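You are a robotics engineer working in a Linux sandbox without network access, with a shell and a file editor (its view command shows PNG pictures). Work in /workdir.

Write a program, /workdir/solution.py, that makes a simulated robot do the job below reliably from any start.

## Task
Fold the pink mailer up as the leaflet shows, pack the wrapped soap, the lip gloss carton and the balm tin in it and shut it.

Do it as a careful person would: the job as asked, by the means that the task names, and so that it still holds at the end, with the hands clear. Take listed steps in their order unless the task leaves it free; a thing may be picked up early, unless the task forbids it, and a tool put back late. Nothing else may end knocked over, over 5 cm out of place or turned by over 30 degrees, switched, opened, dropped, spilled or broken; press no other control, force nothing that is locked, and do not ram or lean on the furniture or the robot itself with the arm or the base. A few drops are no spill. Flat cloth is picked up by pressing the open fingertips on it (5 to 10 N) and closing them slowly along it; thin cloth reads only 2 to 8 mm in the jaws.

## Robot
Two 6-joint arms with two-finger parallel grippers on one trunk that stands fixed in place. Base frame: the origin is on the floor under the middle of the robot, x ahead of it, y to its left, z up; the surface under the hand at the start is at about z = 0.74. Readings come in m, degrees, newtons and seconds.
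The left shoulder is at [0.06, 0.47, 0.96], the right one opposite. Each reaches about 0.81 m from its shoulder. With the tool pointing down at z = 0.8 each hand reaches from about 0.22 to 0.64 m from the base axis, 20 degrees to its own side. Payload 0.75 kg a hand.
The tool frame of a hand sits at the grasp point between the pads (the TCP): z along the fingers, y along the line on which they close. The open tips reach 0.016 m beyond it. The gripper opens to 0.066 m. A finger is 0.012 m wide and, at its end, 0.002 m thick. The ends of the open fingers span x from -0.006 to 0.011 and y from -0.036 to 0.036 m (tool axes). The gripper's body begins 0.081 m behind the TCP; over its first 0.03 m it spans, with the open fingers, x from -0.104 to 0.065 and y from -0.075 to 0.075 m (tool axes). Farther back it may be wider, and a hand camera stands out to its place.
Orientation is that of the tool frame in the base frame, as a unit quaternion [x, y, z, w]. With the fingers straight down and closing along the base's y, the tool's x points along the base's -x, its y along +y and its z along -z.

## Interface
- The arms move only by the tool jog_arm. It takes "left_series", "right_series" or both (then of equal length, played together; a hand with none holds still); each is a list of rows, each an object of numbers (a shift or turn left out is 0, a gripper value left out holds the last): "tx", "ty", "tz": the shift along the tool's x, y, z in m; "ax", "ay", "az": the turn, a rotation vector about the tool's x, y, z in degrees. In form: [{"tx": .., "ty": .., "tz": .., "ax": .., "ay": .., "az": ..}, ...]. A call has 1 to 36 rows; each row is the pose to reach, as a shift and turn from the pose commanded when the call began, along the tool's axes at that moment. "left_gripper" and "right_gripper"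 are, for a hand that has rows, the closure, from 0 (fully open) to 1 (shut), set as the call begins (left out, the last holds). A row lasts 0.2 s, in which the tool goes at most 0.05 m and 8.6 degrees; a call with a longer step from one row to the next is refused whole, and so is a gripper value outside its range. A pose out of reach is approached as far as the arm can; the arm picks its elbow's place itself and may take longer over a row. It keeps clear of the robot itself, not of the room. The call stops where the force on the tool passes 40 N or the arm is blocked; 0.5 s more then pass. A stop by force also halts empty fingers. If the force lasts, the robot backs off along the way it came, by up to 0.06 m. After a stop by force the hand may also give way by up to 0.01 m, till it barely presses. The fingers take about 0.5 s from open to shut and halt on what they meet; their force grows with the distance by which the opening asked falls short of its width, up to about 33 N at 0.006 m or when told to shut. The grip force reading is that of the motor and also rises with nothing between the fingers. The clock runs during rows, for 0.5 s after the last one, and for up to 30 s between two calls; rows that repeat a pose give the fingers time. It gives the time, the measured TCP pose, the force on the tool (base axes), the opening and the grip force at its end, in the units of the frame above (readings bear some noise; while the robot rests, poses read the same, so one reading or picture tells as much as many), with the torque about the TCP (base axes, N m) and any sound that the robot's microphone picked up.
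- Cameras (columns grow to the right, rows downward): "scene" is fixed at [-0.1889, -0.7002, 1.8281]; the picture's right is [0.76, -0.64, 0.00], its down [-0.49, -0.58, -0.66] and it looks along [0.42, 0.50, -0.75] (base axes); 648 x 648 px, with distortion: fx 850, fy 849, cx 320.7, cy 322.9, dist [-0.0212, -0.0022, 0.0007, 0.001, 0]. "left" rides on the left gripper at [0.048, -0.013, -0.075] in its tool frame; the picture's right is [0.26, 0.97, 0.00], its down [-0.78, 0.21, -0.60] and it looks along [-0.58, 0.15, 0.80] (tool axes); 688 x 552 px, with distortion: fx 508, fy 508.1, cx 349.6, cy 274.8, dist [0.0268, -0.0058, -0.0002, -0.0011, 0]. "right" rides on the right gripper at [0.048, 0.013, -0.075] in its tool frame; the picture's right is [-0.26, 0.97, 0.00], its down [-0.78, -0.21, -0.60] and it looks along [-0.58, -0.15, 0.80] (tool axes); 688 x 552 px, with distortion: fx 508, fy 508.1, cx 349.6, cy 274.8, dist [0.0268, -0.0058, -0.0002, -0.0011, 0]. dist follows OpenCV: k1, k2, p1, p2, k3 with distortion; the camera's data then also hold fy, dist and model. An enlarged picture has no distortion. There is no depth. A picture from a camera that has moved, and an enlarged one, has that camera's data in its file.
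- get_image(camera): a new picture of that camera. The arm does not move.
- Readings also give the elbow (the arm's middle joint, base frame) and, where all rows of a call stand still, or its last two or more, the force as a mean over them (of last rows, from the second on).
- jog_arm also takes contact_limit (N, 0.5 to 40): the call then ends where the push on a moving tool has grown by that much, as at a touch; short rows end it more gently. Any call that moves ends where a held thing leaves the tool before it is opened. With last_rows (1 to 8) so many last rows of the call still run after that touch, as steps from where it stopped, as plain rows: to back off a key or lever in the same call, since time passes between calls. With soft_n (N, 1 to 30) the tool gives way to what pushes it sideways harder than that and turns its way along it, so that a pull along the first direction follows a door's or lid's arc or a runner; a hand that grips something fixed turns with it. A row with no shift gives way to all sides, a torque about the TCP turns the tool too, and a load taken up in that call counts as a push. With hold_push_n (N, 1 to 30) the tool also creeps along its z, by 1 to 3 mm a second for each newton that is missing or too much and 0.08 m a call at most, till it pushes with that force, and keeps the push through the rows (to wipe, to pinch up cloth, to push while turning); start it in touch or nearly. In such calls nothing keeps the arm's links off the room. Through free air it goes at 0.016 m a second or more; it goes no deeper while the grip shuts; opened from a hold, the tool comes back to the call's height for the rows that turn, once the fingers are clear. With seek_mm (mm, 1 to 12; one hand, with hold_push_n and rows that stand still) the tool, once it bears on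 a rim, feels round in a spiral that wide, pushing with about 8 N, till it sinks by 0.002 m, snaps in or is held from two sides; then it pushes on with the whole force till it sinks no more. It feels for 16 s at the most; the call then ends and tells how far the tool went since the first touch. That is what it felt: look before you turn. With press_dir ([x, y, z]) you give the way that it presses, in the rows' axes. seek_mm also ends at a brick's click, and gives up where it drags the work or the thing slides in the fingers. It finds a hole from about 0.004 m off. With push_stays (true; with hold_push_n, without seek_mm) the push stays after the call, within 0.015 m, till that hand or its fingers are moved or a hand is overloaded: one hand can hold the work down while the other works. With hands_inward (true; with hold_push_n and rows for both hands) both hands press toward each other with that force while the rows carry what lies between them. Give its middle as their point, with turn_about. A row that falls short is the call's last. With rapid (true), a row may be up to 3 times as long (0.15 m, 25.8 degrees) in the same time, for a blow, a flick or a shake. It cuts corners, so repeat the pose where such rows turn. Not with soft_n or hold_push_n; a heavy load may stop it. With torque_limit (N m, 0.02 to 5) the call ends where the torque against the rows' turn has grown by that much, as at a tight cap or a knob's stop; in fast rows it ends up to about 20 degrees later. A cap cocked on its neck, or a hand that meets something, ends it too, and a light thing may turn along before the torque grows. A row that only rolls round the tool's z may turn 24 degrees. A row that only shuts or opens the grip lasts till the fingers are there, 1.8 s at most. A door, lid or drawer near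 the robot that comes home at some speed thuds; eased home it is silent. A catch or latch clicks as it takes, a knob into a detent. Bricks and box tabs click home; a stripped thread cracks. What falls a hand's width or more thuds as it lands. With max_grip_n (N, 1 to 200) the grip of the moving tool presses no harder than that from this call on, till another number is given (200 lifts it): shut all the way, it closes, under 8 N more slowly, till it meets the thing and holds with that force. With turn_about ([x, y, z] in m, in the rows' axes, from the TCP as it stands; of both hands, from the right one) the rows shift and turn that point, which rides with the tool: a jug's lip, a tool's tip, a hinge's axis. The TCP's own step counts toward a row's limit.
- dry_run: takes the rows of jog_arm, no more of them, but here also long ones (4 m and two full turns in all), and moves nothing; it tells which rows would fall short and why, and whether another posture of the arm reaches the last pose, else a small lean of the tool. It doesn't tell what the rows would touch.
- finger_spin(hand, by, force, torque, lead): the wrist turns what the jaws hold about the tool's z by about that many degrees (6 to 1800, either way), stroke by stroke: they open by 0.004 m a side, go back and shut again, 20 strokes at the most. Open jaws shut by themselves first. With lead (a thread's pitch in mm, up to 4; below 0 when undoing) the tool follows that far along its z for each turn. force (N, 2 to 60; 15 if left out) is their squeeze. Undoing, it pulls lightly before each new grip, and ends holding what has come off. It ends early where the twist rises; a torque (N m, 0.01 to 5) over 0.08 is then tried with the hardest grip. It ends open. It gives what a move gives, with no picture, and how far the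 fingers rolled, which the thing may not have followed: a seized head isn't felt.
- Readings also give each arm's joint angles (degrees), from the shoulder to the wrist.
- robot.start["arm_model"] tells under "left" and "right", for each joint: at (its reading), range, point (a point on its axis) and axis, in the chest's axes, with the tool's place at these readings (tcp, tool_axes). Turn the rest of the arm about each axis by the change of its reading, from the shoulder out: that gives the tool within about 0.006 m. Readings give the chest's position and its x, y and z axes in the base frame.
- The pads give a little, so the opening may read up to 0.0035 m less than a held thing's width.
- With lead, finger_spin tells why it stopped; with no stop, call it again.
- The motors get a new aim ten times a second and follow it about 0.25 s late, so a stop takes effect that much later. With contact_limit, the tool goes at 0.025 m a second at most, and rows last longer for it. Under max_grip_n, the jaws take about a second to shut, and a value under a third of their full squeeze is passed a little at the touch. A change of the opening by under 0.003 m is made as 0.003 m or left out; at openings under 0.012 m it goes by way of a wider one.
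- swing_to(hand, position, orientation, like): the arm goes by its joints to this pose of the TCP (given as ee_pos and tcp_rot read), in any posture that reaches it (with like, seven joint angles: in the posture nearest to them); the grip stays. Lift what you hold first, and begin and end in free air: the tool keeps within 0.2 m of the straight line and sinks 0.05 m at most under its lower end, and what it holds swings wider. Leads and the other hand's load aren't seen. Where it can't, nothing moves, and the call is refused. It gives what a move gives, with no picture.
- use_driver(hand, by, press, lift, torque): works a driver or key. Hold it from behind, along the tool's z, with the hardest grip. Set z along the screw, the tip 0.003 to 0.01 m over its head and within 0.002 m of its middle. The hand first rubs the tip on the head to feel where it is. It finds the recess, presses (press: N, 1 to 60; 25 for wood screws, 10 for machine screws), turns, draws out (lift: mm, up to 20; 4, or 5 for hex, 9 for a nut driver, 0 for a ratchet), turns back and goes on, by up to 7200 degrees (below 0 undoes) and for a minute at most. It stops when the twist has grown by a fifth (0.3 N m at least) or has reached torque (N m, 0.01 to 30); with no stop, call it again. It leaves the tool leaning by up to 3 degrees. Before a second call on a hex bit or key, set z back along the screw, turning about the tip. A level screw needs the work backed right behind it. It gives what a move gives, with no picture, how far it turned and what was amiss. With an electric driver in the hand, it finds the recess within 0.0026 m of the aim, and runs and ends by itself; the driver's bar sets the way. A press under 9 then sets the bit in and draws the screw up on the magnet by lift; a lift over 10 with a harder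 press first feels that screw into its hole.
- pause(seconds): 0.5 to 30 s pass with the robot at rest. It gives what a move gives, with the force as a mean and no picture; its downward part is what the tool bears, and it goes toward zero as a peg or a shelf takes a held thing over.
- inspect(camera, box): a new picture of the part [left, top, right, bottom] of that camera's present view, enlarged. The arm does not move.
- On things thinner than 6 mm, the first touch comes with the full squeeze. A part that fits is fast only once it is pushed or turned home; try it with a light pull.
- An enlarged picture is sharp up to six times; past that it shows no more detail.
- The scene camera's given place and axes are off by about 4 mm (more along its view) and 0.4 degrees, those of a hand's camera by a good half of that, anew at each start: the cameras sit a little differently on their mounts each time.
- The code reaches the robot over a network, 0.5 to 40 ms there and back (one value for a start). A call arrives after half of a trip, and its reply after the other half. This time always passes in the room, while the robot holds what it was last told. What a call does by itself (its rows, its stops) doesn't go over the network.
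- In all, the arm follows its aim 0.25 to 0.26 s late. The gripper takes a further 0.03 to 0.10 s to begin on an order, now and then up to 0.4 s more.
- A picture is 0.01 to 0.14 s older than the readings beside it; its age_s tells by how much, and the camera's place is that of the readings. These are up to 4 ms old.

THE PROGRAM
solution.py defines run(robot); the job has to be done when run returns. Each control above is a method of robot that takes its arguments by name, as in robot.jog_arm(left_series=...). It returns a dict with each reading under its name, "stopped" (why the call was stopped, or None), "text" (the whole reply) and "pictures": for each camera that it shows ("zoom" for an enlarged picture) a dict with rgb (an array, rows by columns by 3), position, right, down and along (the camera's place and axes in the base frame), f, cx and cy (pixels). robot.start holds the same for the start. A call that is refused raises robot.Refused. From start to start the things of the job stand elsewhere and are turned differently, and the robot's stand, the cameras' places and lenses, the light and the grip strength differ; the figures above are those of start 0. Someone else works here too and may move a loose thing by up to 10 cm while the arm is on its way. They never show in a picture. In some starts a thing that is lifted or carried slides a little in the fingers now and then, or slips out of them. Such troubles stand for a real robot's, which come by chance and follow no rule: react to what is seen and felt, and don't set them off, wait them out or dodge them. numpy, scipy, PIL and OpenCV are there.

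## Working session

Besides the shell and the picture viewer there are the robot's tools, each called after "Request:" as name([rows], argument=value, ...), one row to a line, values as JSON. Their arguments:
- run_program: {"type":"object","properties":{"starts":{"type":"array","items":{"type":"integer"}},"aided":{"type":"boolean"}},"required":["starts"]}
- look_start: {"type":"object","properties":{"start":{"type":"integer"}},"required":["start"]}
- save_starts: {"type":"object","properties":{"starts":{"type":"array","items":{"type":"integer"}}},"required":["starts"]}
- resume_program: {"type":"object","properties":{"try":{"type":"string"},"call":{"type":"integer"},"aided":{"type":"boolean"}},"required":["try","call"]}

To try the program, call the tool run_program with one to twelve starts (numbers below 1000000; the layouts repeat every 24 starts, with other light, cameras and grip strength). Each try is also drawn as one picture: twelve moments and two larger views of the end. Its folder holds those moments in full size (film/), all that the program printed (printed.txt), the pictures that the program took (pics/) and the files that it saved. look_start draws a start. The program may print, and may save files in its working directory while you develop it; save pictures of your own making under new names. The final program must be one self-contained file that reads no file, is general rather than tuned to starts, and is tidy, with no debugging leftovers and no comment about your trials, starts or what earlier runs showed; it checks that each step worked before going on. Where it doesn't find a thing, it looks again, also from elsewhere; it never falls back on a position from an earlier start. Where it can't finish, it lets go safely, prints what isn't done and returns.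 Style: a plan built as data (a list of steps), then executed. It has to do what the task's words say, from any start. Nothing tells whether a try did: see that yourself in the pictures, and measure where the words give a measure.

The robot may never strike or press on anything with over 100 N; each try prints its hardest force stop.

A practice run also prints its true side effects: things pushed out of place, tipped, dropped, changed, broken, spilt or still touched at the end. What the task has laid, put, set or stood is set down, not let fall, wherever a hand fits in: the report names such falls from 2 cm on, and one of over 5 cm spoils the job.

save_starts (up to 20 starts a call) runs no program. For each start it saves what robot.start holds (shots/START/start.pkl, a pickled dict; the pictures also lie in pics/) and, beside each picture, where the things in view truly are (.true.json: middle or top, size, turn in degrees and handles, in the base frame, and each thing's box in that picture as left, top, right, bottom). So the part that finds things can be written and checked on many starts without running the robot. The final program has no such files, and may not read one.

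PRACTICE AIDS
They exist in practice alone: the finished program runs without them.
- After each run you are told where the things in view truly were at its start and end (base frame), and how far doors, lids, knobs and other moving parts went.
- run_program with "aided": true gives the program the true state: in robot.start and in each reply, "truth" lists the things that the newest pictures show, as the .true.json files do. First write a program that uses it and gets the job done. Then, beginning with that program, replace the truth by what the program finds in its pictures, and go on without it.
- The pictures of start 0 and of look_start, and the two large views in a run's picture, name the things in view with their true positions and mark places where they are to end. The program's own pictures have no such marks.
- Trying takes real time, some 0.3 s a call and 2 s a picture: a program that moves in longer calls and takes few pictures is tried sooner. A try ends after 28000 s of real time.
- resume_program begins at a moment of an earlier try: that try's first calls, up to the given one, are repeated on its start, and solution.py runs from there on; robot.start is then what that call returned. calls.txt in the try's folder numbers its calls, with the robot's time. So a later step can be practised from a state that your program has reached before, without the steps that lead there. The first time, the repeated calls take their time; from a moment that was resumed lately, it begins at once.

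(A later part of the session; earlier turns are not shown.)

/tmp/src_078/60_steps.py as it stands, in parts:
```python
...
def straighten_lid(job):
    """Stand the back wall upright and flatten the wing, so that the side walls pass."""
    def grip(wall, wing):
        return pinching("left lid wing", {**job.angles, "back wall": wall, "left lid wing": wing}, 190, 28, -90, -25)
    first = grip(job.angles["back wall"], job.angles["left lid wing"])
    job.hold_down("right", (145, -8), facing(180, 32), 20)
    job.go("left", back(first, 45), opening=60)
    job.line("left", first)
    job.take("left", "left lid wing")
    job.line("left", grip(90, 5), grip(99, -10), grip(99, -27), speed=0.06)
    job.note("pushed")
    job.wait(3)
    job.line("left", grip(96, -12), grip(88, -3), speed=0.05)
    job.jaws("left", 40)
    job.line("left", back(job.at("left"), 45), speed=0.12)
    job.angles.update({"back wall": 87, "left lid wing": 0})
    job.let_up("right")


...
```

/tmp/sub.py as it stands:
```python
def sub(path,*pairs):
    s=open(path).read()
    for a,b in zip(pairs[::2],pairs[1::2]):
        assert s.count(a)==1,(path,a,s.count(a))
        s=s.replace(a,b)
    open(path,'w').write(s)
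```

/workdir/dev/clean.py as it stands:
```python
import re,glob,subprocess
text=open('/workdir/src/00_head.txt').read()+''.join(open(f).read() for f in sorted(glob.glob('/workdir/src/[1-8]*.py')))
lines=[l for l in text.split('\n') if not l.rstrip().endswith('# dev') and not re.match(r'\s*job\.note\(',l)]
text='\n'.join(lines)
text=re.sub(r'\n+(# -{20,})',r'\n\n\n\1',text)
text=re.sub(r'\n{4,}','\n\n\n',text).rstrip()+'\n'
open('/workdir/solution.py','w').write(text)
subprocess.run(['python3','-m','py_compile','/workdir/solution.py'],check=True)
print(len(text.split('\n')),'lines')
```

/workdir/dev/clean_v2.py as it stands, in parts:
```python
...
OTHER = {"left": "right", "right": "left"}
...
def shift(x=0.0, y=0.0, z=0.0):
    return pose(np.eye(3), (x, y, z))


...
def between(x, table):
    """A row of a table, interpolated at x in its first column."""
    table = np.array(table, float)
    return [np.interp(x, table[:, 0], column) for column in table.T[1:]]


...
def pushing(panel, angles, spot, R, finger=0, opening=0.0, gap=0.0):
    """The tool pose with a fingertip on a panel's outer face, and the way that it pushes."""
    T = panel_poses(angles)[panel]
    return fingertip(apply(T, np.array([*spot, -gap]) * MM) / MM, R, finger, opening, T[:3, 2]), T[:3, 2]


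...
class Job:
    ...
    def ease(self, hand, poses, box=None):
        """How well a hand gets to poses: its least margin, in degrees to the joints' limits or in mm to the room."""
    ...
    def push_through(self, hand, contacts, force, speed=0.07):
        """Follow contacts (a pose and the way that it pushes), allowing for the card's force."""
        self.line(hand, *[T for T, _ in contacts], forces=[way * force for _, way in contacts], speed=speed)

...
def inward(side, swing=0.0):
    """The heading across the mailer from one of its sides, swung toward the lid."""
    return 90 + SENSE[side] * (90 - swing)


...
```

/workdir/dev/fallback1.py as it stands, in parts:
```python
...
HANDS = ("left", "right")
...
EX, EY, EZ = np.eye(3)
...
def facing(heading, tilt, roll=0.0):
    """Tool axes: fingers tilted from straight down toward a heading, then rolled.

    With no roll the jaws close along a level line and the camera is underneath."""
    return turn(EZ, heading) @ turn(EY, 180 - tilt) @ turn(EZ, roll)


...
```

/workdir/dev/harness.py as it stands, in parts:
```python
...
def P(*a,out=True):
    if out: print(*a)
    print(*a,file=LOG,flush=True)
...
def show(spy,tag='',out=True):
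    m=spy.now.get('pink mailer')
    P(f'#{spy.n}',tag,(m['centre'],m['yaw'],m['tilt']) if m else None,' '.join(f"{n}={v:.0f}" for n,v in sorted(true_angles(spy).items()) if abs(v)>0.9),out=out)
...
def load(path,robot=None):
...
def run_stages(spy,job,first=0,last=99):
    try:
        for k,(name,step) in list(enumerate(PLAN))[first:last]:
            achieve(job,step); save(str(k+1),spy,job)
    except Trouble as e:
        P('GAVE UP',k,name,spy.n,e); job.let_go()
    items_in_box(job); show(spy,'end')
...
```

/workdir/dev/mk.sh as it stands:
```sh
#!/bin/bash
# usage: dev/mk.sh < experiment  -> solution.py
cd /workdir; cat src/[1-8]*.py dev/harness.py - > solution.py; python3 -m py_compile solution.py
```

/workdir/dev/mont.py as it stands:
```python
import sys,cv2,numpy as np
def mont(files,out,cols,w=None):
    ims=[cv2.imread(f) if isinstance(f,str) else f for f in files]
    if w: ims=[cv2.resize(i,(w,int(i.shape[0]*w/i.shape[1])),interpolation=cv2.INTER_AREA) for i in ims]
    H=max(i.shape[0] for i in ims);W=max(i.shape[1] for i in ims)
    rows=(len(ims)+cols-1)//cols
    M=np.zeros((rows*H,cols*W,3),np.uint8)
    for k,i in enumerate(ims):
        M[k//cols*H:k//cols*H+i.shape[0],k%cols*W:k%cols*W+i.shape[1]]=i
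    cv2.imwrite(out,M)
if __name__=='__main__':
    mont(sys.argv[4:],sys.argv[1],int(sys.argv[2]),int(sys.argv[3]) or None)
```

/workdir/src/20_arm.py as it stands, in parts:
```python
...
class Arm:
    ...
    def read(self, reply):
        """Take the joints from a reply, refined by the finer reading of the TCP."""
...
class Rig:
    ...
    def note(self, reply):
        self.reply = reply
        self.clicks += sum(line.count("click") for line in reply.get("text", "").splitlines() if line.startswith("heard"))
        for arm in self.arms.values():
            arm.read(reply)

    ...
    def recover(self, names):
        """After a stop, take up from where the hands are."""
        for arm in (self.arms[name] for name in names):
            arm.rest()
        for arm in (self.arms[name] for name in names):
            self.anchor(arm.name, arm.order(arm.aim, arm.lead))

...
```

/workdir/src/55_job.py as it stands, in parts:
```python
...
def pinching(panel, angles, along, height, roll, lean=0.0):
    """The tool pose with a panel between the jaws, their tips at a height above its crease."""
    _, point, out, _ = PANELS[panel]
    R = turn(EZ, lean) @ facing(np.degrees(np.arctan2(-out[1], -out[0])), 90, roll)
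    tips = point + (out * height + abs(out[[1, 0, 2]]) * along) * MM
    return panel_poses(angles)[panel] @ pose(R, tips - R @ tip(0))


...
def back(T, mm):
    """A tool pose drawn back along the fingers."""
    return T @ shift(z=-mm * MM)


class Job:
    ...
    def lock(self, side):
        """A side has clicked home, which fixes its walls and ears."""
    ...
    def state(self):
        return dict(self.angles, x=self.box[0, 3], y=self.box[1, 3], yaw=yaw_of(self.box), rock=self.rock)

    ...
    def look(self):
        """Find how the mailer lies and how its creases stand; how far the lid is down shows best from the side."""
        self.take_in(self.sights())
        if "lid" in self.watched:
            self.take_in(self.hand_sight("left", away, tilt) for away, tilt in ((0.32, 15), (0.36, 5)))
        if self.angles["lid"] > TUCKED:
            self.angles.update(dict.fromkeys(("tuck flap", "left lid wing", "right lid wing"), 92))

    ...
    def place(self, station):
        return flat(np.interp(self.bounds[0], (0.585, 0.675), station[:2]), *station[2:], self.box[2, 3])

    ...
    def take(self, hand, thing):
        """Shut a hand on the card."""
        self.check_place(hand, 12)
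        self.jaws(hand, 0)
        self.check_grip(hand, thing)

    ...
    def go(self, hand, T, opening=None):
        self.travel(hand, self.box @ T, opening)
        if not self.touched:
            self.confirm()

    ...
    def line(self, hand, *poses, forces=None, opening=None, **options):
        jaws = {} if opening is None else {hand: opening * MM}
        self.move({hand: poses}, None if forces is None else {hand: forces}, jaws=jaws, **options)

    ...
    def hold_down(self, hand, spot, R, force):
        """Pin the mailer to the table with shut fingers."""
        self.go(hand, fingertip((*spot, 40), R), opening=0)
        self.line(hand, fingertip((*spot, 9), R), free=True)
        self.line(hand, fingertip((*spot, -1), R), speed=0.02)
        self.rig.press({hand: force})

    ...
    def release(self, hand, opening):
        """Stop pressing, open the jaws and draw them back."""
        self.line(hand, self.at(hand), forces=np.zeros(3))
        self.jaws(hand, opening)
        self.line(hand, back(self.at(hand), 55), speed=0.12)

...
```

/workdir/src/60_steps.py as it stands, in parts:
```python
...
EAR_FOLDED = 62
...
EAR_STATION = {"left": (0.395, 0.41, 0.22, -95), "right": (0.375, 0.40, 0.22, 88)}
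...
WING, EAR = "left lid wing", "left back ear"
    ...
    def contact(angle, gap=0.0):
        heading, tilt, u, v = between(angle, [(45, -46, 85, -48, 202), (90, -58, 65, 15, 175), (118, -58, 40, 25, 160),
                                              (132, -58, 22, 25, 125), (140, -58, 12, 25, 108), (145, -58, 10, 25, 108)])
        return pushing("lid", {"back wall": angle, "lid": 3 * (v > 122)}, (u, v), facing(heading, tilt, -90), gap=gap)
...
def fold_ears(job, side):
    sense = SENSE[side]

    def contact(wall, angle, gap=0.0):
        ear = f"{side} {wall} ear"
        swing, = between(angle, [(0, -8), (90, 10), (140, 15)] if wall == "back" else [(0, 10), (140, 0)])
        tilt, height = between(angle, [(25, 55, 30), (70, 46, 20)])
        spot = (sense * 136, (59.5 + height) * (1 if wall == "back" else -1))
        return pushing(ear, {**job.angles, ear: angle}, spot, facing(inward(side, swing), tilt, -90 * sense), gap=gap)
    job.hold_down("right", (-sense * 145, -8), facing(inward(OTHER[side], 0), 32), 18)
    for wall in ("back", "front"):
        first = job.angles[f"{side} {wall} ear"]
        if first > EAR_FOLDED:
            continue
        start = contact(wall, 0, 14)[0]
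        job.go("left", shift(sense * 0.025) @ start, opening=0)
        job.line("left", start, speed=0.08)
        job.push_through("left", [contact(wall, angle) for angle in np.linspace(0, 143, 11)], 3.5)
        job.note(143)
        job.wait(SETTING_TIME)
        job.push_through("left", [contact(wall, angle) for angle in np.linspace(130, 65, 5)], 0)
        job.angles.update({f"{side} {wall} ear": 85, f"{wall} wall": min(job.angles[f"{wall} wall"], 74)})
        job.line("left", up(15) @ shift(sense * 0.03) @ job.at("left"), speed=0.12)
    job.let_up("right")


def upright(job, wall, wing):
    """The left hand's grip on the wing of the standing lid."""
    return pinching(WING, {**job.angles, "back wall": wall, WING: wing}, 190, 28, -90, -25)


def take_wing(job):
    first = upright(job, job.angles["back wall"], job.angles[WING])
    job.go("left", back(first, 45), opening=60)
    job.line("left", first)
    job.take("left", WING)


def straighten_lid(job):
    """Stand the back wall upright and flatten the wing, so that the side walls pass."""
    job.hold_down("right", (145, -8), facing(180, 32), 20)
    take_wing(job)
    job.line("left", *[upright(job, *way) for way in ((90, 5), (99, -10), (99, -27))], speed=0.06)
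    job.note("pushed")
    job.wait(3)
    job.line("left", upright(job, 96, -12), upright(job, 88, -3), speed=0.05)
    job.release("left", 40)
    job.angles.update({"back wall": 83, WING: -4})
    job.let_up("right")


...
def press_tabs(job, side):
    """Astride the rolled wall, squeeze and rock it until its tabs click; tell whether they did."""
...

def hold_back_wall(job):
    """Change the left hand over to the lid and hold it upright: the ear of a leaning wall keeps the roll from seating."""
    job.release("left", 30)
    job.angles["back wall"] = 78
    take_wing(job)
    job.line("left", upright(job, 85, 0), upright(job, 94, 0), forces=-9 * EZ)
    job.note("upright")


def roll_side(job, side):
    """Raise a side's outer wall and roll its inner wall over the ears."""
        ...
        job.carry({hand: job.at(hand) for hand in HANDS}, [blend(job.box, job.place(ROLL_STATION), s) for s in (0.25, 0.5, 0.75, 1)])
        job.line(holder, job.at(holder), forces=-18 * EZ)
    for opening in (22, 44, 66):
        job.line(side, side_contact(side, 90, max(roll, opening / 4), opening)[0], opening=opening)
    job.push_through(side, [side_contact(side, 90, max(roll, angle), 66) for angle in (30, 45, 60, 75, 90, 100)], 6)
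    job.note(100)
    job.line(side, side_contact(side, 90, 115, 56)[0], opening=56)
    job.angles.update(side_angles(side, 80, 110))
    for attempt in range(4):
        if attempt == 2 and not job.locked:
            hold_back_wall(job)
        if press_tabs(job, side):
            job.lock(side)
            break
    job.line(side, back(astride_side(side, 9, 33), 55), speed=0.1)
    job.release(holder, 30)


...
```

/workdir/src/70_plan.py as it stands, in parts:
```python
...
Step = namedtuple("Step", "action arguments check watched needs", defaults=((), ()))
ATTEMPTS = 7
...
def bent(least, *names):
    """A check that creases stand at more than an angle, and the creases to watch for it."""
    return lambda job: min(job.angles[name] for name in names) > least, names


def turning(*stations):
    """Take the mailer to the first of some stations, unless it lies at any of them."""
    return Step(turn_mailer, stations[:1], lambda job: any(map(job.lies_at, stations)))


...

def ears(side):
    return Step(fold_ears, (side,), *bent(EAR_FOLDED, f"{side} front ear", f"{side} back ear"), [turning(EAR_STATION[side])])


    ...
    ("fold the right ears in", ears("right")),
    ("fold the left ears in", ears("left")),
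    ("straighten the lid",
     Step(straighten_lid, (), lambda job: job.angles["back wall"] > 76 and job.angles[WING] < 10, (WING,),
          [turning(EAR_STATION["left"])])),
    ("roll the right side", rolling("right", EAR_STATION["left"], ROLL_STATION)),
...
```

View /tmp/m.png

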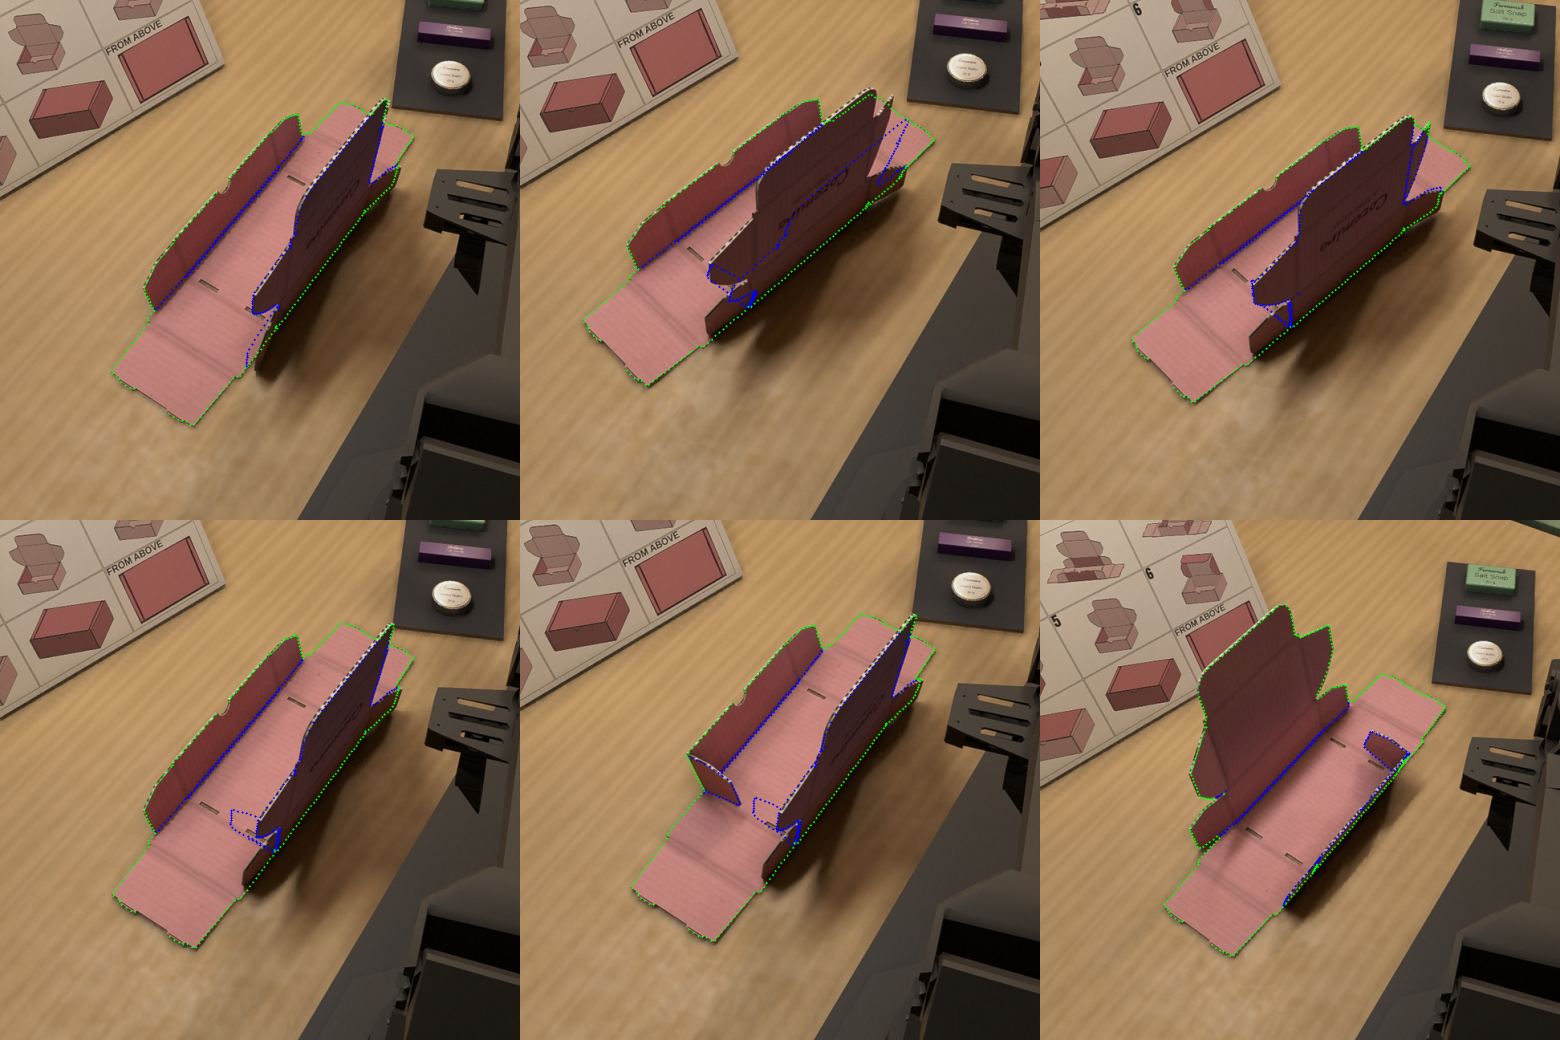

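```bash
cd /workdir; python3 - <<'E'
exec(open('/tmp/sub.py').read())
sub('src/60_steps.py',
'''    for wall in ("back", "front"):
        first = job.angles[f"{side} {wall} ear"]
        if first > EAR_FOLDED:
            continue
        start = contact(wall, 0, 14)[0]
''','''    for wall, splayed in (("back", -16), ("front", 0)):    # overbending the back wall bends its ears outward
        if job.angles[f"{side} {wall} ear"] > EAR_FOLDED:
            continue
        start = contact(wall, splayed, 14)[0]
''',
'np.linspace(0, 143, 11)','np.linspace(splayed, 143, 11)',
'''def hold_back_wall(job):
    """Change the left hand over to the lid and hold it upright: the ear of a leaning wall keeps the roll from seating."""
    job.release("left", 30)
    job.angles["back wall"] = 78
    take_wing(job)
    job.line("left", upright(job, 85, 0), upright(job, 94, 0), forces=-9 * EZ)
    job.note("upright")


''','',
'''    for attempt in range(4):
        if attempt == 2 and not job.locked:
            hold_back_wall(job)
        if press_tabs(job, side):
            job.lock(side)
            break
''','''    if any(press_tabs(job, side) for _ in range(3)):
        job.lock(side)
''',
'''def upright(job, wall, wing):
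    """The left hand's grip on the wing of the standing lid."""
    return pinching(WING, {**job.angles, "back wall": wall, WING: wing}, 190, 28, -90, -25)


def take_wing(job):
    first = upright(job, job.angles["back wall"], job.angles[WING])
    job.go("left", back(first, 45), opening=60)
    job.line("left", first)
    job.take("left", WING)


def straighten_lid(job):
    """Stand the back wall upright and flatten the wing, so that the side walls pass."""
    job.hold_down("right", (145, -8), facing(180, 32), 20)
    take_wing(job)
    job.line("left", *[upright(job, *way) for way in ((90, 5), (99, -10), (99, -27))], speed=0.06)
''','''def straighten_lid(job):
    """Stand the back wall upright and flatten the wing, so that the side walls pass."""
    def grip(wall, wing):
        return pinching(WING, {**job.angles, "back wall": wall, WING: wing}, 190, 28, -90, -25)
    first = grip(job.angles["back wall"], job.angles[WING])
    job.hold_down("right", (145, -8), facing(180, 32), 20)
    job.go("left", back(first, 45), opening=60)
    job.line("left", first)
    job.take("left", WING)
    job.line("left", grip(90, 5), grip(99, -10), grip(99, -27), speed=0.06)
''',
'upright(job, 96, -12), upright(job, 88, -3)','grip(96, -12), grip(88, -3)')
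sub('src/70_plan.py',
'''def ears(side):
    return Step(fold_ears, (side,), *bent(EAR_FOLDED, f"{side} front ear", f"{side} back ear"), [turning(EAR_STATION[side])])
''','''def ears(side, *also_watched):
    folded, watched = bent(EAR_FOLDED, f"{side} front ear", f"{side} back ear")
    return Step(fold_ears, (side,), folded, watched + also_watched, [turning(EAR_STATION[side])])
''',
'''    ("fold the left ears in", ears("left")),''','''    ("fold the left ears in", ears("left", "right back ear")),    # the lid no longer hides that one''',
'''          [turning(EAR_STATION["left"])])),''','''          [ears("right"), turning(EAR_STATION["left"])])),''')
E
cat > /tmp/e7.py <<'E'
def run(robot):
    global ATTEMPTS; ATTEMPTS=2
    spy,job=load('105_start2004/ck_2.pkl',robot)
    rig=job.rig; rig.note(robot.start); rig.recover(HANDS)
    for a in rig.arms.values(): a.shut=False
    late=robot.start['time_s']>500
    st=job.place(EAR_STATION['left' if late else 'right']); job.box=st
    job.angles.update({'front wall':75 if late else 80,'back wall':83})
    if late: job.angles.update({'right front ear':88,'right back ear':90})
    job.last_seen=job.state(); job.watched=(); job.look(); show(spy,'begin')
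    run_stages(spy,job,*((3,6) if late else (2,3)))
E
dev/mk.sh < /tmp/e7.py
```

```text
(no output)
```

Request:
resume_program(try="104_start2004", call=111, aided=true)

```text
start 2004: the program ran to its end; ended at 385 s after 27 calls; force stops 0; side effects: none; picture: runs/107_start2004/film.png
truly, at the start (base frame, m): pink mailer middle [0.287, 0.268, 0.741], turned -61.0 degrees; wrapped soap middle [0.372, -0.256, 0.755], turned -158.0 degrees; pink mailer inside top [0.29, 0.27, 0.743], turned -61.0 degrees; lip gloss carton middle [0.34, -0.178, 0.755], turned -158.0 degrees; balm tin middle [0.31, -0.103, 0.754], turned -158.0 degrees; project board middle [0.34, -0.178, 0.743], turned -158.0 degrees; pink mailer right front ear middle [0.266, 0.123, 0.741], turned to -0.0 degrees (shut 90.0, open 0.0); pink mailer right outer wall middle [0.348, 0.159, 0.741], turned to -0.0 degrees (shut 90.0, open 0.0); pink mailer right inner wall middle [0.382, 0.099, 0.741], turned to 0.0 degrees (shut 90.0, open 0.0); pink mailer right wall top middle [0.365, 0.129, 0.741], turned to 0.0 degrees (shut 90.0, open 0.0); pink mailer right back ear middle [0.421, 0.211, 0.741], turned to 0.0 degrees (shut 90.0, open 0.0); pink mailer front wall middle [0.208, 0.223, 0.741], turned to 0.0 degrees (shut 90.0, open 0.0); pink mailer back wall middle [0.366, 0.313, 0.741], turned to -0.0 degrees (shut 90.0, open 0.0); pink mailer right lid wing middle [0.495, 0.265, 0.741], turned to 0.0 degrees (shut 90.0, open 0.0); pink mailer lid middle [0.443, 0.356, 0.741], turned to -0.0 degrees (shut 90.0, open 0.0); pink mailer left outer wall middle [0.225, 0.377, 0.741], turned to -0.0 degrees (shut 90.0, open 0.0)
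truly, at the end (base frame, m): pink mailer middle [0.37, 0.217, 0.741], turned 87.0 degrees; wrapped soap middle [0.372, -0.256, 0.755], turned -158.0 degrees; pink mailer inside top [0.366, 0.218, 0.743], turned 87.0 degrees; lip gloss carton middle [0.34, -0.178, 0.755], turned -158.0 degrees; balm tin middle [0.31, -0.103, 0.754], turned -158.0 degrees; pink mailer tuck flap middle [0.263, 0.223, 0.941], turned to 0.3 degrees (shut 90.0, open 0.0); pink mailer lid middle [0.283, 0.222, 0.859], turned to 0.8 degrees (shut 90.0, open 0.0); pink mailer right lid wing middle [0.289, 0.327, 0.859], turned to 1.3 degrees (shut 90.0, open 0.0); pink mailer left lid wing middle [0.284, 0.118, 0.861], turned to 19.4 degrees (shut 90.0, open 0.0); pink mailer back wall middle [0.303, 0.221, 0.772], turned to 75.9 degrees (shut 90.0, open 0.0); pink mailer right back ear middle [0.334, 0.311, 0.777], turned to 87.3 degrees (shut 90.0, open 0.0); pillow mist middle [0.336, -0.62, 0.786], turned -90.0 degrees; pink mailer left back ear middle [0.292, 0.106, 0.769], turned to -12.3 degrees (shut 90.0, open 0.0); pink mailer right outer wall middle [0.377, 0.342, 0.742], turned to 0.0 degrees (shut 90.0, open 0.0); project board middle [0.34, -0.178, 0.743], turned -158.0 degrees; pink mailer right front ear middle [0.417, 0.307, 0.778], turned to 85.8 degrees (shut 90.0, open 0.0)
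truly, parts that move: pink mailer right front ear turns from 90 (shut) to 0 (open) degrees: -0 at the start, -4.4 to 145.1 on the way, 85.8 at the end; pink mailer right outer wall turns from 90 (shut) to 0 (open) degrees: -0 at the start, -0.1 to 0.8 on the way, 0 at the end; pink mailer right inner wall turns from 90 (shut) to 0 (open) degrees: 0 at the start, 0 to 0.6 on the way, 0.6 at the end; pink mailer right wall top turns from 90 (shut) to 0 (open) degrees: 0 at the start, 0 to 0.8 on the way, 0.8 at the end; pink mailer right back ear turns from 90 (shut) to 0 (open) degrees: 0 at the start, -27.8 to 147.2 on the way, 87.3 at the end; pink mailer front wall turns from 90 (shut) to 0 (open) degrees: 0 at the start, -0.1 to 137.8 on the way, 74.7 at the end; pink mailer back wall turns from 90 (shut) to 0 (open) degrees: -0 at the start, -0 to 147.6 on the way, 75.9 at the end; pink mailer right lid wing turns from 90 (shut) to 0 (open) degrees: 0 at the start, 0 to 1.4 on the way, 1.3 at the end
#100 LOOK 0.91 1s at(373,220,88) err(-0,0,0.3) rock 0/0 lbe=-8/-12 rbe=-1/-12
#100 begin ([0.37, 0.22, 0.741], 88.0, 0) bw=84 lbe=-12 llwi=19 rbe=-12 rlwi=1
#109 143 l:m[-1  2  1] op0 r:m[ 1 -0 -0] op0 box(1,-1,-1,z1,t0) bw=76 lbe=-12 rbe=146
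#115 143 l:m[-0 -0 -0] op0 r:m[ 1 -0 -0] op0 box(1,-0,-1,z1,t0) fw=75 rbe=87 rfe=142
#123 LOOK 0.81 11s at(373,217,87) err(-0,0,0.0) rock 0/0 rbe=90/87 rfe=89/86
#123 fold_ears done l:m[ 1 -1 -0] op0 r:m[-1 -1  0] op0 box(-0,0,0,z0,t0) llwi=19 rfe=86
soap [-473.  -27.   15.] 115 0
carton [-396.    9.   15.] 115 0
tin [-323.   43.   14.] 115 0
#124 end ([0.37, 0.217, 0.741], 87.0, 0) bw=76 lbe=-12 llwi=19 rbe=87 rfe=86 rlwi=1
```

Request:
resume_program(try="104_start2004", call=173, aided=true)

```text
start 2004: the program ran to its end; ended at 985 s after 169 calls; force stops 0; side effects: none; picture: runs/108_start2004/film.png
truly, at the start (base frame, m): pink mailer middle [0.287, 0.268, 0.741], turned -61.0 degrees; wrapped soap middle [0.372, -0.256, 0.755], turned -158.0 degrees; pink mailer inside top [0.29, 0.27, 0.743], turned -61.0 degrees; lip gloss carton middle [0.34, -0.178, 0.755], turned -158.0 degrees; balm tin middle [0.31, -0.103, 0.754], turned -158.0 degrees; project board middle [0.34, -0.178, 0.743], turned -158.0 degrees; pink mailer right front ear middle [0.266, 0.123, 0.741], turned to -0.0 degrees (shut 90.0, open 0.0); pink mailer right outer wall middle [0.348, 0.159, 0.741], turned to -0.0 degrees (shut 90.0, open 0.0); pink mailer right inner wall middle [0.382, 0.099, 0.741], turned to 0.0 degrees (shut 90.0, open 0.0); pink mailer right wall top middle [0.365, 0.129, 0.741], turned to 0.0 degrees (shut 90.0, open 0.0); pink mailer right back ear middle [0.421, 0.211, 0.741], turned to 0.0 degrees (shut 90.0, open 0.0); pink mailer front wall middle [0.208, 0.223, 0.741], turned to 0.0 degrees (shut 90.0, open 0.0); pink mailer back wall middle [0.366, 0.313, 0.741], turned to -0.0 degrees (shut 90.0, open 0.0); pink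 mailer right lid wing middle [0.495, 0.265, 0.741], turned to 0.0 degrees (shut 90.0, open 0.0); pink mailer lid middle [0.443, 0.356, 0.741], turned to -0.0 degrees (shut 90.0, open 0.0); pink mailer left outer wall middle [0.225, 0.377, 0.741], turned to -0.0 degrees (shut 90.0, open 0.0)
truly, at the end (base frame, m): pink mailer middle [0.356, 0.111, 0.741], turned -87.0 degrees; wrapped soap middle [0.372, -0.256, 0.755], turned -158.0 degrees; pink mailer inside top [0.36, 0.111, 0.743], turned -87.0 degrees; lip gloss carton middle [0.34, -0.178, 0.755], turned -158.0 degrees; balm tin middle [0.31, -0.103, 0.754], turned -158.0 degrees; pink mailer left front ear middle [0.292, 0.224, 0.772], turned to -0.9 degrees (shut 90.0, open 0.0); pillow mist middle [0.336, -0.62, 0.786], turned -90.0 degrees; pink mailer front wall middle [0.297, 0.108, 0.773], turned to 90.3 degrees (shut 90.0, open 0.0); pink mailer left inner wall middle [0.347, 0.305, 0.744], turned to 1.2 degrees (shut 90.0, open 0.0); pink mailer left wall top middle [0.349, 0.271, 0.742], turned to 1.2 degrees (shut 90.0, open 0.0); pink mailer left lid wing middle [0.416, 0.219, 0.863], turned to -3.9 degrees (shut 90.0, open 0.0); pink mailer left outer wall middle [0.35, 0.236, 0.742], turned to 0.5 degrees (shut 90.0, open 0.0); pink mailer left back ear middle [0.386, 0.204, 0.773], turned to 86.5 degrees (shut 90.0, open 0.0); pink mailer tuck flap middle [0.421, 0.114, 0.947], turned to 0.2 degrees (shut 90.0, open 0.0); project board middle [0.34, -0.178, 0.743], turned -158.0 degrees; pink mailer lid middle [0.419, 0.114, 0.862], turned to 0.5 degrees (shut 90.0, open 0.0)
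truly, parts that move: pink mailer right front ear turns from 90 (shut) to 0 (open) degrees: -0 at the start, -1.1 to 147.2 on the way, 89.5 at the end; pink mailer right outer wall turns from 90 (shut) to 0 (open) degrees: -0 at the start, -2.9 to 90.5 on the way, 89.6 at the end; pink mailer right inner wall turns from 90 (shut) to 0 (open) degrees: 0 at the start, 0 to 102.5 on the way, 99.2 at the end; pink mailer right wall top turns from 90 (shut) to 0 (open) degrees: 0 at the start, 0 to 99.2 on the way, 80.1 at the end; pink mailer right back ear turns from 90 (shut) to 0 (open) degrees: 0 at the start, -12.3 to 152.3 on the way, 89.5 at the end; pink mailer front wall turns from 90 (shut) to 0 (open) degrees: 0 at the start, 0 to 91.4 on the way, 90.3 at the end; pink mailer back wall turns from 90 (shut) to 0 (open) degrees: -0 at the start, -0 to 112.4 on the way, 87.9 at the end; pink mailer right lid wing turns from 90 (shut) to 0 (open) degrees: 0 at the start, 0 to 1.6 on the way, 1 at the end
LOOK 0.95 2s at(390,222,-95) err(-0,0,-0.1) rock 0/0 lbe=89/87 lfe=89/-1
#150 fold_ears done l:m[-0  0 -1] op0 r:m[ 1  0 -1] op0 box(-0,-0,-0,z1,t0) lbe=87
#160 LOOK 0.80 10s at(372,218,88) err(0,0,-0.0) rock 0/0 
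#160 turn_mailer done l:m[-0 -1 -1] op40 r:m[-2  2  0] op0 box(1,0,-0,z0,t0) 
#169 143 l:m[-2  3 -1] op0 r:m[ 2 -1 -0] op0 box(2,0,-0,z1,t0) rbe=149
#177 LOOK 0.89 1s at(371,216,88) err(1,0,0.2) rock 0/0 rbe=92/90 rfe=88/87
#177 fold_ears done l:m[ 0  0 -1] op0 r:m[-0 -1  0] op0 box(1,1,0,z1,t0) rbe=90
#187 LOOK 0.94 1s at(391,219,-95) err(-1,-0,-0.2) rock 0/0 lfe=88/-1
#187 turn_mailer done l:m[0 0 1] op40 r:m[ 1 -2  0] op0 box(-1,-0,0,z0,t0) 
#196 pushed l:m[-1  0 -1] op2 r:m[-2 -1 -1] op0 box(-2,-4,1,z1,t0) l=6 llwi=-27
#205 LOOK 0.93 1s at(386,218,-94) err(-1,-0,-0.1) rock 0/0 lfe=88/-1 llwi=-3/-4
#205 straighten_lid done l:m[ 1 -0 -1] op40 r:m[0 1 1] op0 box(-1,-0,-0,z1,t0) l=1 llwi=-4
#214 90 l:m[-3 -1 -2] op2 r:m[-2 -1  1] op0 box(-3,-2,1,z1,t0) bw=83 fw=91 rfe=89 riw=7 row=83 rwto=7
#221 100 l:m[-4  3 -2] op2 r:m[ 5 -2 -6] op66 box(-4,4,1,z0,t0) riw=18 row=88 rwto=89
STOP 224 stopped in row 3 (right hand): the held thing left the tool; the commanded pose is now the
STOP 228 stopped in row 2 (right hand): the held thing left the tool; the commanded pose is now the
#233 comb l:m[-2  3 -2] op2 r:m[-3 -0  8] op16 box(-2,4,1,z1,t0) bw=86 riw=63 rwto=98
#235 -9 l:m[-1  3 -2] op2 r:m[-4 -1  9] op17 box(-1,3,-0,z0,t0) riw=71 rwto=91
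#237 4 l:m[-1  3 -2] op2 r:m[-3 -1  7] op16 box(-1,3,-0,z0,t0) rwto=93
#239 -9 l:m[-1  3 -2] op2 r:m[-4 -1  5] op18 box(-1,3,-0,z0,t0) riw=77 rwto=87
#241 4 l:m[-1  3 -2] op2 r:m[-3 -1  4] op16 box(-1,3,-0,z0,t0) 
#243 -9 l:m[-1  3 -2] op2 r:m[-3 -1  4] op17 box(-1,3,-0,z0,t0) rbe=93 rfe=94 riw=86 rwto=80
#245 4 l:m[-1  3 -2] op2 r:m[-2 -1  3] op15 box(-1,3,-0,z0,t0) rbe=89 rfe=90
#247 -9 l:m[-1  3 -2] op2 r:m[-2 -1  2] op14 box(-1,3,-0,z0,t0) rbe=92 rfe=93 riw=98 rwto=73
#249 4 l:m[-1  2 -2] op2 r:m[-1 -1  1] op12 box(0,3,-0,z0,t0) rbe=90 rfe=90
#255 comb l:m[-1  3 -2] op2 r:m[-2  0  2] op12 box(-2,3,1,z1,t0) 
NOTE 257 ['heard: click, click']
#257 -9 l:m[-1  3 -2] op2 r:m[ 0 -0  3] op10 box(-1,3,1,z0,t0) rwto=80
#265 LOOK 0.98 0s at(361,110,-87) err(-1,-2,-0.1) rock 0/0 lfe=89/-1
#265 roll_side done l:m[-1 -1 -0] op30 r:m[-0 -0  1] op26 box(-1,-2,-0,z0,t0) 
soap [367.  -4.  15.] -71 0
carton [287. -32.  15.] -71 0
tin [211. -58.  14.] -71 0
#266 end ([0.356, 0.111, 0.741], -87.0, 0) fw=90 lbe=86 liw=1 llwi=-4 lwto=1
```

```bash
cd /workdir; python3 dev/clean.py
```

```text
2086 lines
```

```bash
cd /workdir; grep -v NOTE runs/108_start2004/log.txt | cut -c1-200 | head -12; ls runs/108_start2004; python3 dev/mont.py /tmp/m.png 3 520 $(ls runs/108_start2004/seen_*.jpg | head -6)
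```

```text
#100 LOOK 0.92 1s at(391,218,-95) err(0,-1,-0.2) rock 0/0 
#100 begin ([0.388, 0.218, 0.741], -95.0, 0) fw=74 lfe=-1 llwi=19 lwto=1 rfe=87
#109 143 l:m[-8  4  2] op0 r:m[-2 -2 -1] op0 box(-1,-27,10,z3,t1) bw=107 l=-3 lbe=17 llwi=22 low=-4 rbe=5 rfe=87
#115 143 l:m[ 2 -4 -1] op0 r:m[-2 -2 -1] op0 box(-0,-32,12,z1,t0) bw=83 fw=74 lbe=11 low=0
#123 LOOK 1.00 2s at(358,217,-83) err(-0,0,0.2) rock 0/0 lbe=11/11 lfe=87/-1
#123 fold_ears done l:m[-1 -0 -0] op0 r:m[0 1 0] op0 box(-0,-0,0,z0,t0) l=-1 llwi=19
#123 TROUBLE fold ears did not come out right l:m[-1 -0 -0] op0 r:m[0 1 0] op0 box(-0,-0,0,z0,t0) 
#124 LOOK 1.00 2s at(358,217,-83) err(-0,0,0.2) rock 0/0 lbe=11/11 lfe=87/-1
#133 LOOK 0.93 1s at(391,223,-95) err(-0,-0,-0.2) rock 0/0 lfe=88/-1
#133 turn_mailer done l:m[-1  1 -0] op40 r:m[ 2 -1  0] op0 box(-1,-1,-0,z0,t0) 
#142 143 l:m[ 1 -1  1] op0 r:m[-2 -1 -0] op0 box(-2,0,-0,z1,t0) bw=76 lbe=143
#150 LOOK 0.95 2s at(390,222,-95) err(-0,0,-0.1) rock 0/0 lbe=89/87 lfe=89/-1
calls.txt
ck_4.pkl
ck_5.pkl
ck_6.pkl
film
film.png
log.txt
look_0100.pkl
look_0123.pkl
look_0124.pkl
look_0133.pkl
look_0150.pkl
look_0160.pkl
look_0177.pkl
look_0187.pkl
look_0205.pkl
look_0265.pkl
pics
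printed.txt
seen_0100.jpg
seen_0123.jpg
seen_0124.jpg
seen_0133.jpg
seen_0150.jpg
seen_0160.jpg
seen_0177.jpg
seen_0187.jpg
seen_0205.jpg
seen_0265.jpg
solution.py
```

View /tmp/m.png

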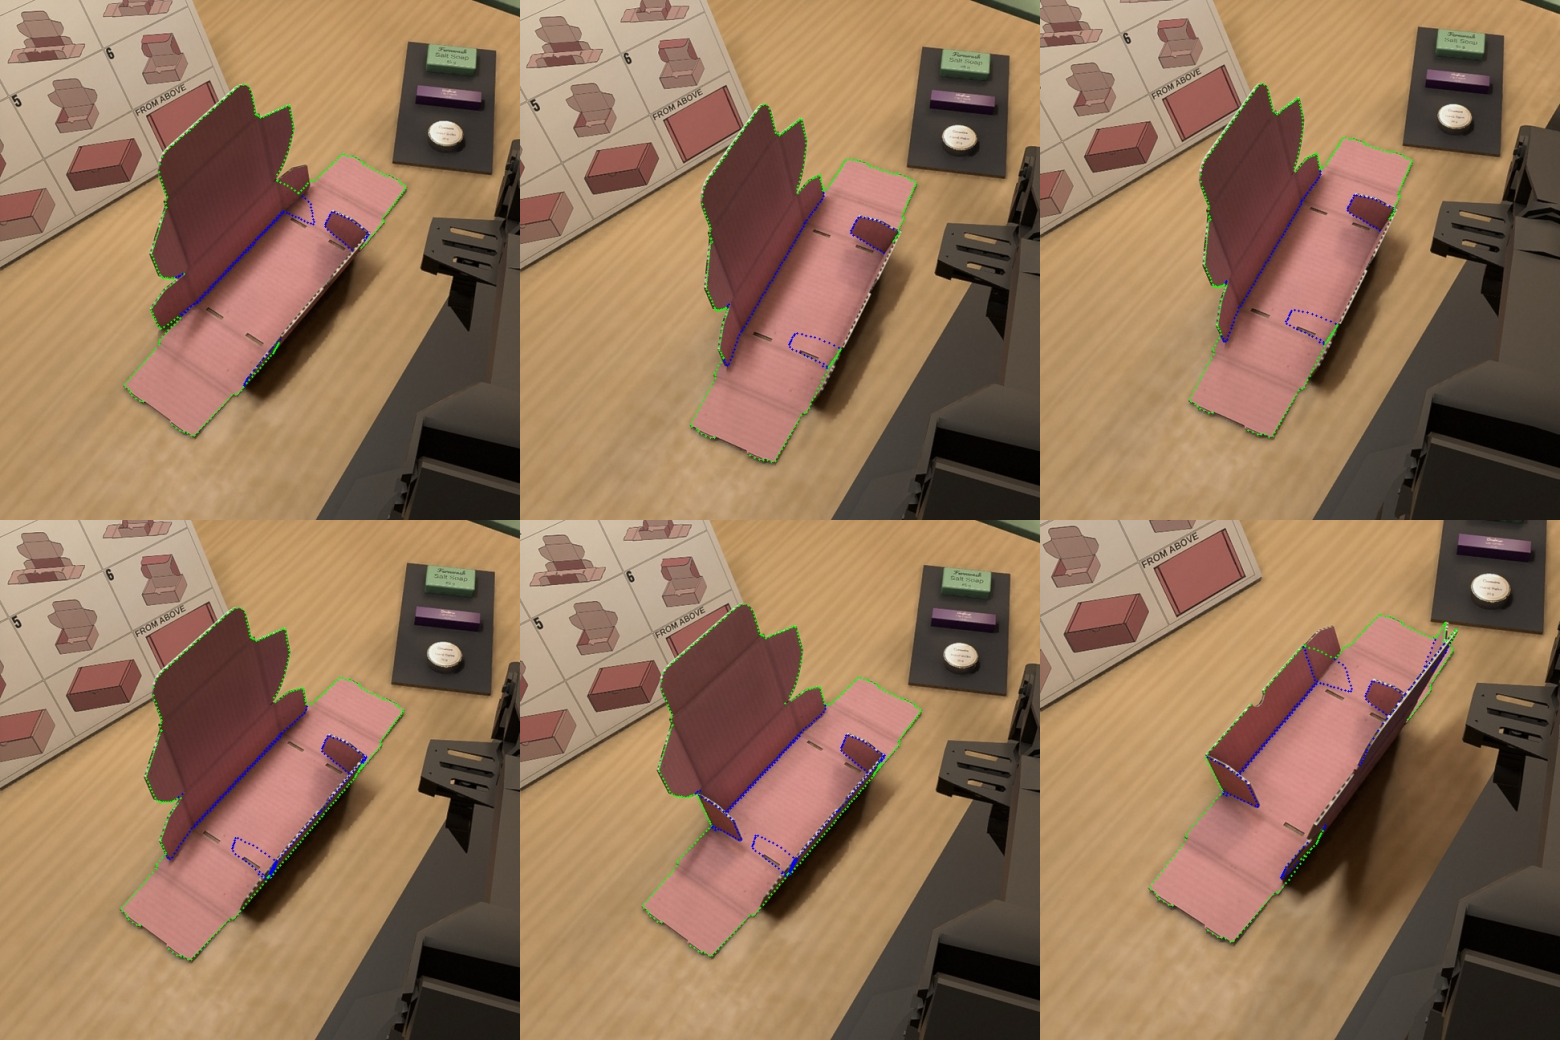

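```bash
cd /workdir; cp dev/clean_v2.py /tmp/keep_v2.py; echo 0 > /tmp/var; cat > /tmp/e8.py <<'E'
def run(robot):
    k=int(open('/tmp/var').read()); open('/tmp/var','w').write(str(k+1))
    spy,job=load('105_start2004/ck_2.pkl',robot)
    rig=job.rig; rig.note(robot.start); rig.recover(HANDS)
    for a in rig.arms.values(): a.shut=False
    job.box=job.place(EAR_STATION['left'])
    job.angles.update({'front wall':75,'back wall':83,'right front ear':88,'right back ear':5})
    job.last_seen=job.state(); job.watched=(); job.look(); job.touched=True
    side='left'; sense=-1; wall='back'; ear='left back ear'
    h0,u0,chunks=[(30,136,[[i] for i in range(7)]),(18,139,[range(4),range(4,7)]),(30,136,[range(4),range(4,7)])][k]
    def contact(angle,gap=0.0):
        swing,=between(angle,[(0,-8),(90,10),(140,15)])
        tilt,height=between(angle,[(25,55,h0),(70,46,min(h0,20))])
        return pushing(ear,{**job.angles,ear:angle},(sense*u0,59.5+height),facing(inward(side,swing),tilt,-90*sense),gap=gap)
    P('variant',k,h0,u0,'bw',job.angles['back wall'],'ease',job.ease('left',[contact(-16,14)[0],contact(0)[0],contact(30)[0]]))
    job.hold_down("right",(-sense*145,-8),facing(inward(OTHER[side],0),32),18)
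    start=contact(-16,14)[0]
    job.go("left",shift(sense*0.025)@start,opening=0); job.line("left",start,speed=0.08); job.note('start')
    A=np.linspace(-16,143,11)
    for c in chunks:
        job.push_through("left",[contact(A[i]) for i in c],3.5); job.note(f'{A[c[-1]]:.0f}')
E
dev/mk.sh < /tmp/e8.py
```

```text
(no output)
```

Request:
resume_program(try="104_start2004", call=173, aided=true)

```text
start 2004: the program ran to its end; ended at 581 s after 17 calls; force stops 0; side effects: gift left back ear is still touched; gift right side is still touched; picture: runs/109_start2004/film.png
truly, at the start (base frame, m): pink mailer middle [0.287, 0.268, 0.741], turned -61.0 degrees; wrapped soap middle [0.372, -0.256, 0.755], turned -158.0 degrees; pink mailer inside top [0.29, 0.27, 0.743], turned -61.0 degrees; lip gloss carton middle [0.34, -0.178, 0.755], turned -158.0 degrees; balm tin middle [0.31, -0.103, 0.754], turned -158.0 degrees; project board middle [0.34, -0.178, 0.743], turned -158.0 degrees; pink mailer right front ear middle [0.266, 0.123, 0.741], turned to -0.0 degrees (shut 90.0, open 0.0); pink mailer right outer wall middle [0.348, 0.159, 0.741], turned to -0.0 degrees (shut 90.0, open 0.0); pink mailer right inner wall middle [0.382, 0.099, 0.741], turned to 0.0 degrees (shut 90.0, open 0.0); pink mailer right wall top middle [0.365, 0.129, 0.741], turned to 0.0 degrees (shut 90.0, open 0.0); pink mailer right back ear middle [0.421, 0.211, 0.741], turned to 0.0 degrees (shut 90.0, open 0.0); pink mailer front wall middle [0.208, 0.223, 0.741], turned to 0.0 degrees (shut 90.0, open 0.0); pink mailer back wall middle [0.366, 0.313, 0.741], turned to -0.0 degrees (shut 90.0, open 0.0); pink mailer right lid wing middle [0.495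, 0.265, 0.741], turned to 0.0 degrees (shut 90.0, open 0.0); pink mailer lid middle [0.443, 0.356, 0.741], turned to -0.0 degrees (shut 90.0, open 0.0); pink mailer left outer wall middle [0.225, 0.377, 0.741], turned to -0.0 degrees (shut 90.0, open 0.0)
truly, at the end (base frame, m): pink mailer middle [0.365, 0.221, 0.743], turned -86.0 degrees; wrapped soap middle [0.372, -0.256, 0.755], turned -158.0 degrees; pink mailer inside top [0.369, 0.221, 0.744], turned -86.0 degrees; lip gloss carton middle [0.34, -0.178, 0.755], turned -158.0 degrees; balm tin middle [0.31, -0.103, 0.754], turned -158.0 degrees; pink mailer left back ear middle [0.402, 0.338, 0.771], turned to 17.2 degrees (shut 90.0, open 0.0); pink mailer right wall top middle [0.375, 0.061, 0.742], turned to 1.0 degrees (shut 90.0, open 0.0); pink mailer right outer wall middle [0.373, 0.096, 0.741], turned to 0.6 degrees (shut 90.0, open 0.0); pink mailer right inner wall middle [0.378, 0.027, 0.743], turned to 1.1 degrees (shut 90.0, open 0.0); pink mailer right back ear middle [0.422, 0.108, 0.77], turned to 5.3 degrees (shut 90.0, open 0.0); pink mailer right front ear middle [0.329, 0.126, 0.778], turned to 87.0 degrees (shut 90.0, open 0.0); pink mailer left outer wall middle [0.357, 0.345, 0.743], turned to -2.5 degrees (shut 90.0, open 0.0); pink mailer left lid wing middle [0.381, 0.325, 0.86], turned to 19.3 degrees (shut 90.0, open 0.0); pink mailer left wall top middle [0.354, 0.38, 0.742], turned to 1.5 degrees (shut 90.0, open 0.0); pink mailer back wall middle [0.416, 0.224, 0.773], turned to 103.5 degrees (shut 90.0, open 0.0); pink mailer left inner wall middle [0.352, 0.414, 0.742], turned to 1.1 degrees (shut 90.0, open 0.0)
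truly, parts that move: pink mailer right front ear turns from 90 (shut) to 0 (open) degrees: -0 at the start, -0 to 87.1 on the way, 87 at the end; pink mailer right outer wall turns from 90 (shut) to 0 (open) degrees: -0 at the start, -0 to 0.8 on the way, 0.6 at the end; pink mailer right inner wall turns from 90 (shut) to 0 (open) degrees: 0 at the start, 0 to 1.1 on the way, 1.1 at the end; pink mailer right wall top turns from 90 (shut) to 0 (open) degrees: 0 at the start, 0 to 1 on the way, 1 at the end; pink mailer right back ear turns from 90 (shut) to 0 (open) degrees: 0 at the start, 0 to 5.3 on the way, 5.3 at the end; pink mailer front wall turns from 90 (shut) to 0 (open) degrees: 0 at the start, 0 to 74.2 on the way, 74.2 at the end; pink mailer back wall turns from 90 (shut) to 0 (open) degrees: -0 at the start, -0 to 103.5 on the way, 103.5 at the end; pink mailer right lid wing turns from 90 (shut) to 0 (open) degrees: 0 at the start, 0 to 1.1 on the way, 1 at the end
#100 LOOK 0.95 1s at(391,218,-95) err(0,-0,-0.2) rock 0/0 
variant 0 30 136 bw 81.38788643859193 ease 17.68986332265763
#107 start l:m[-1 -0  1] op0 r:m[-2 -1 -0] op0 box(-1,0,-0,z1,t0) lbe=-12 llwi=19 rbe=5 rfe=87
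#108 -16 l:m[-0 -2  1] op0 r:m[-2 -1 -0] op0 box(-1,0,-0,z0,t0) lbe=-4
#109 -0 l:m[ 2 -1  1] op0 r:m[-2 -1 -0] op0 box(-1,0,-0,z1,t0) lbe=5
#110 16 l:m[ 2 -1  1] op0 r:m[-2 -1 -0] op0 box(-1,0,-0,z1,t0) lbe=15
#111 32 l:m[ 2 -0  2] op0 r:m[-2 -1 -0] op0 box(-1,-1,-0,z1,t0) lbe=24
#112 48 l:m[1 1 3] op0 r:m[-1 -1 -0] op0 box(-0,-7,2,z2,t1) low=-3
#113 64 l:m[2 1 3] op0 r:m[-2 -2 -1] op0 box(-1,-16,6,z2,t1) 
#114 79 l:m[1 1 3] op0 r:m[-2 -2 -1] op0 box(-1,-24,9,z2,t1) bw=104 lbe=17
```

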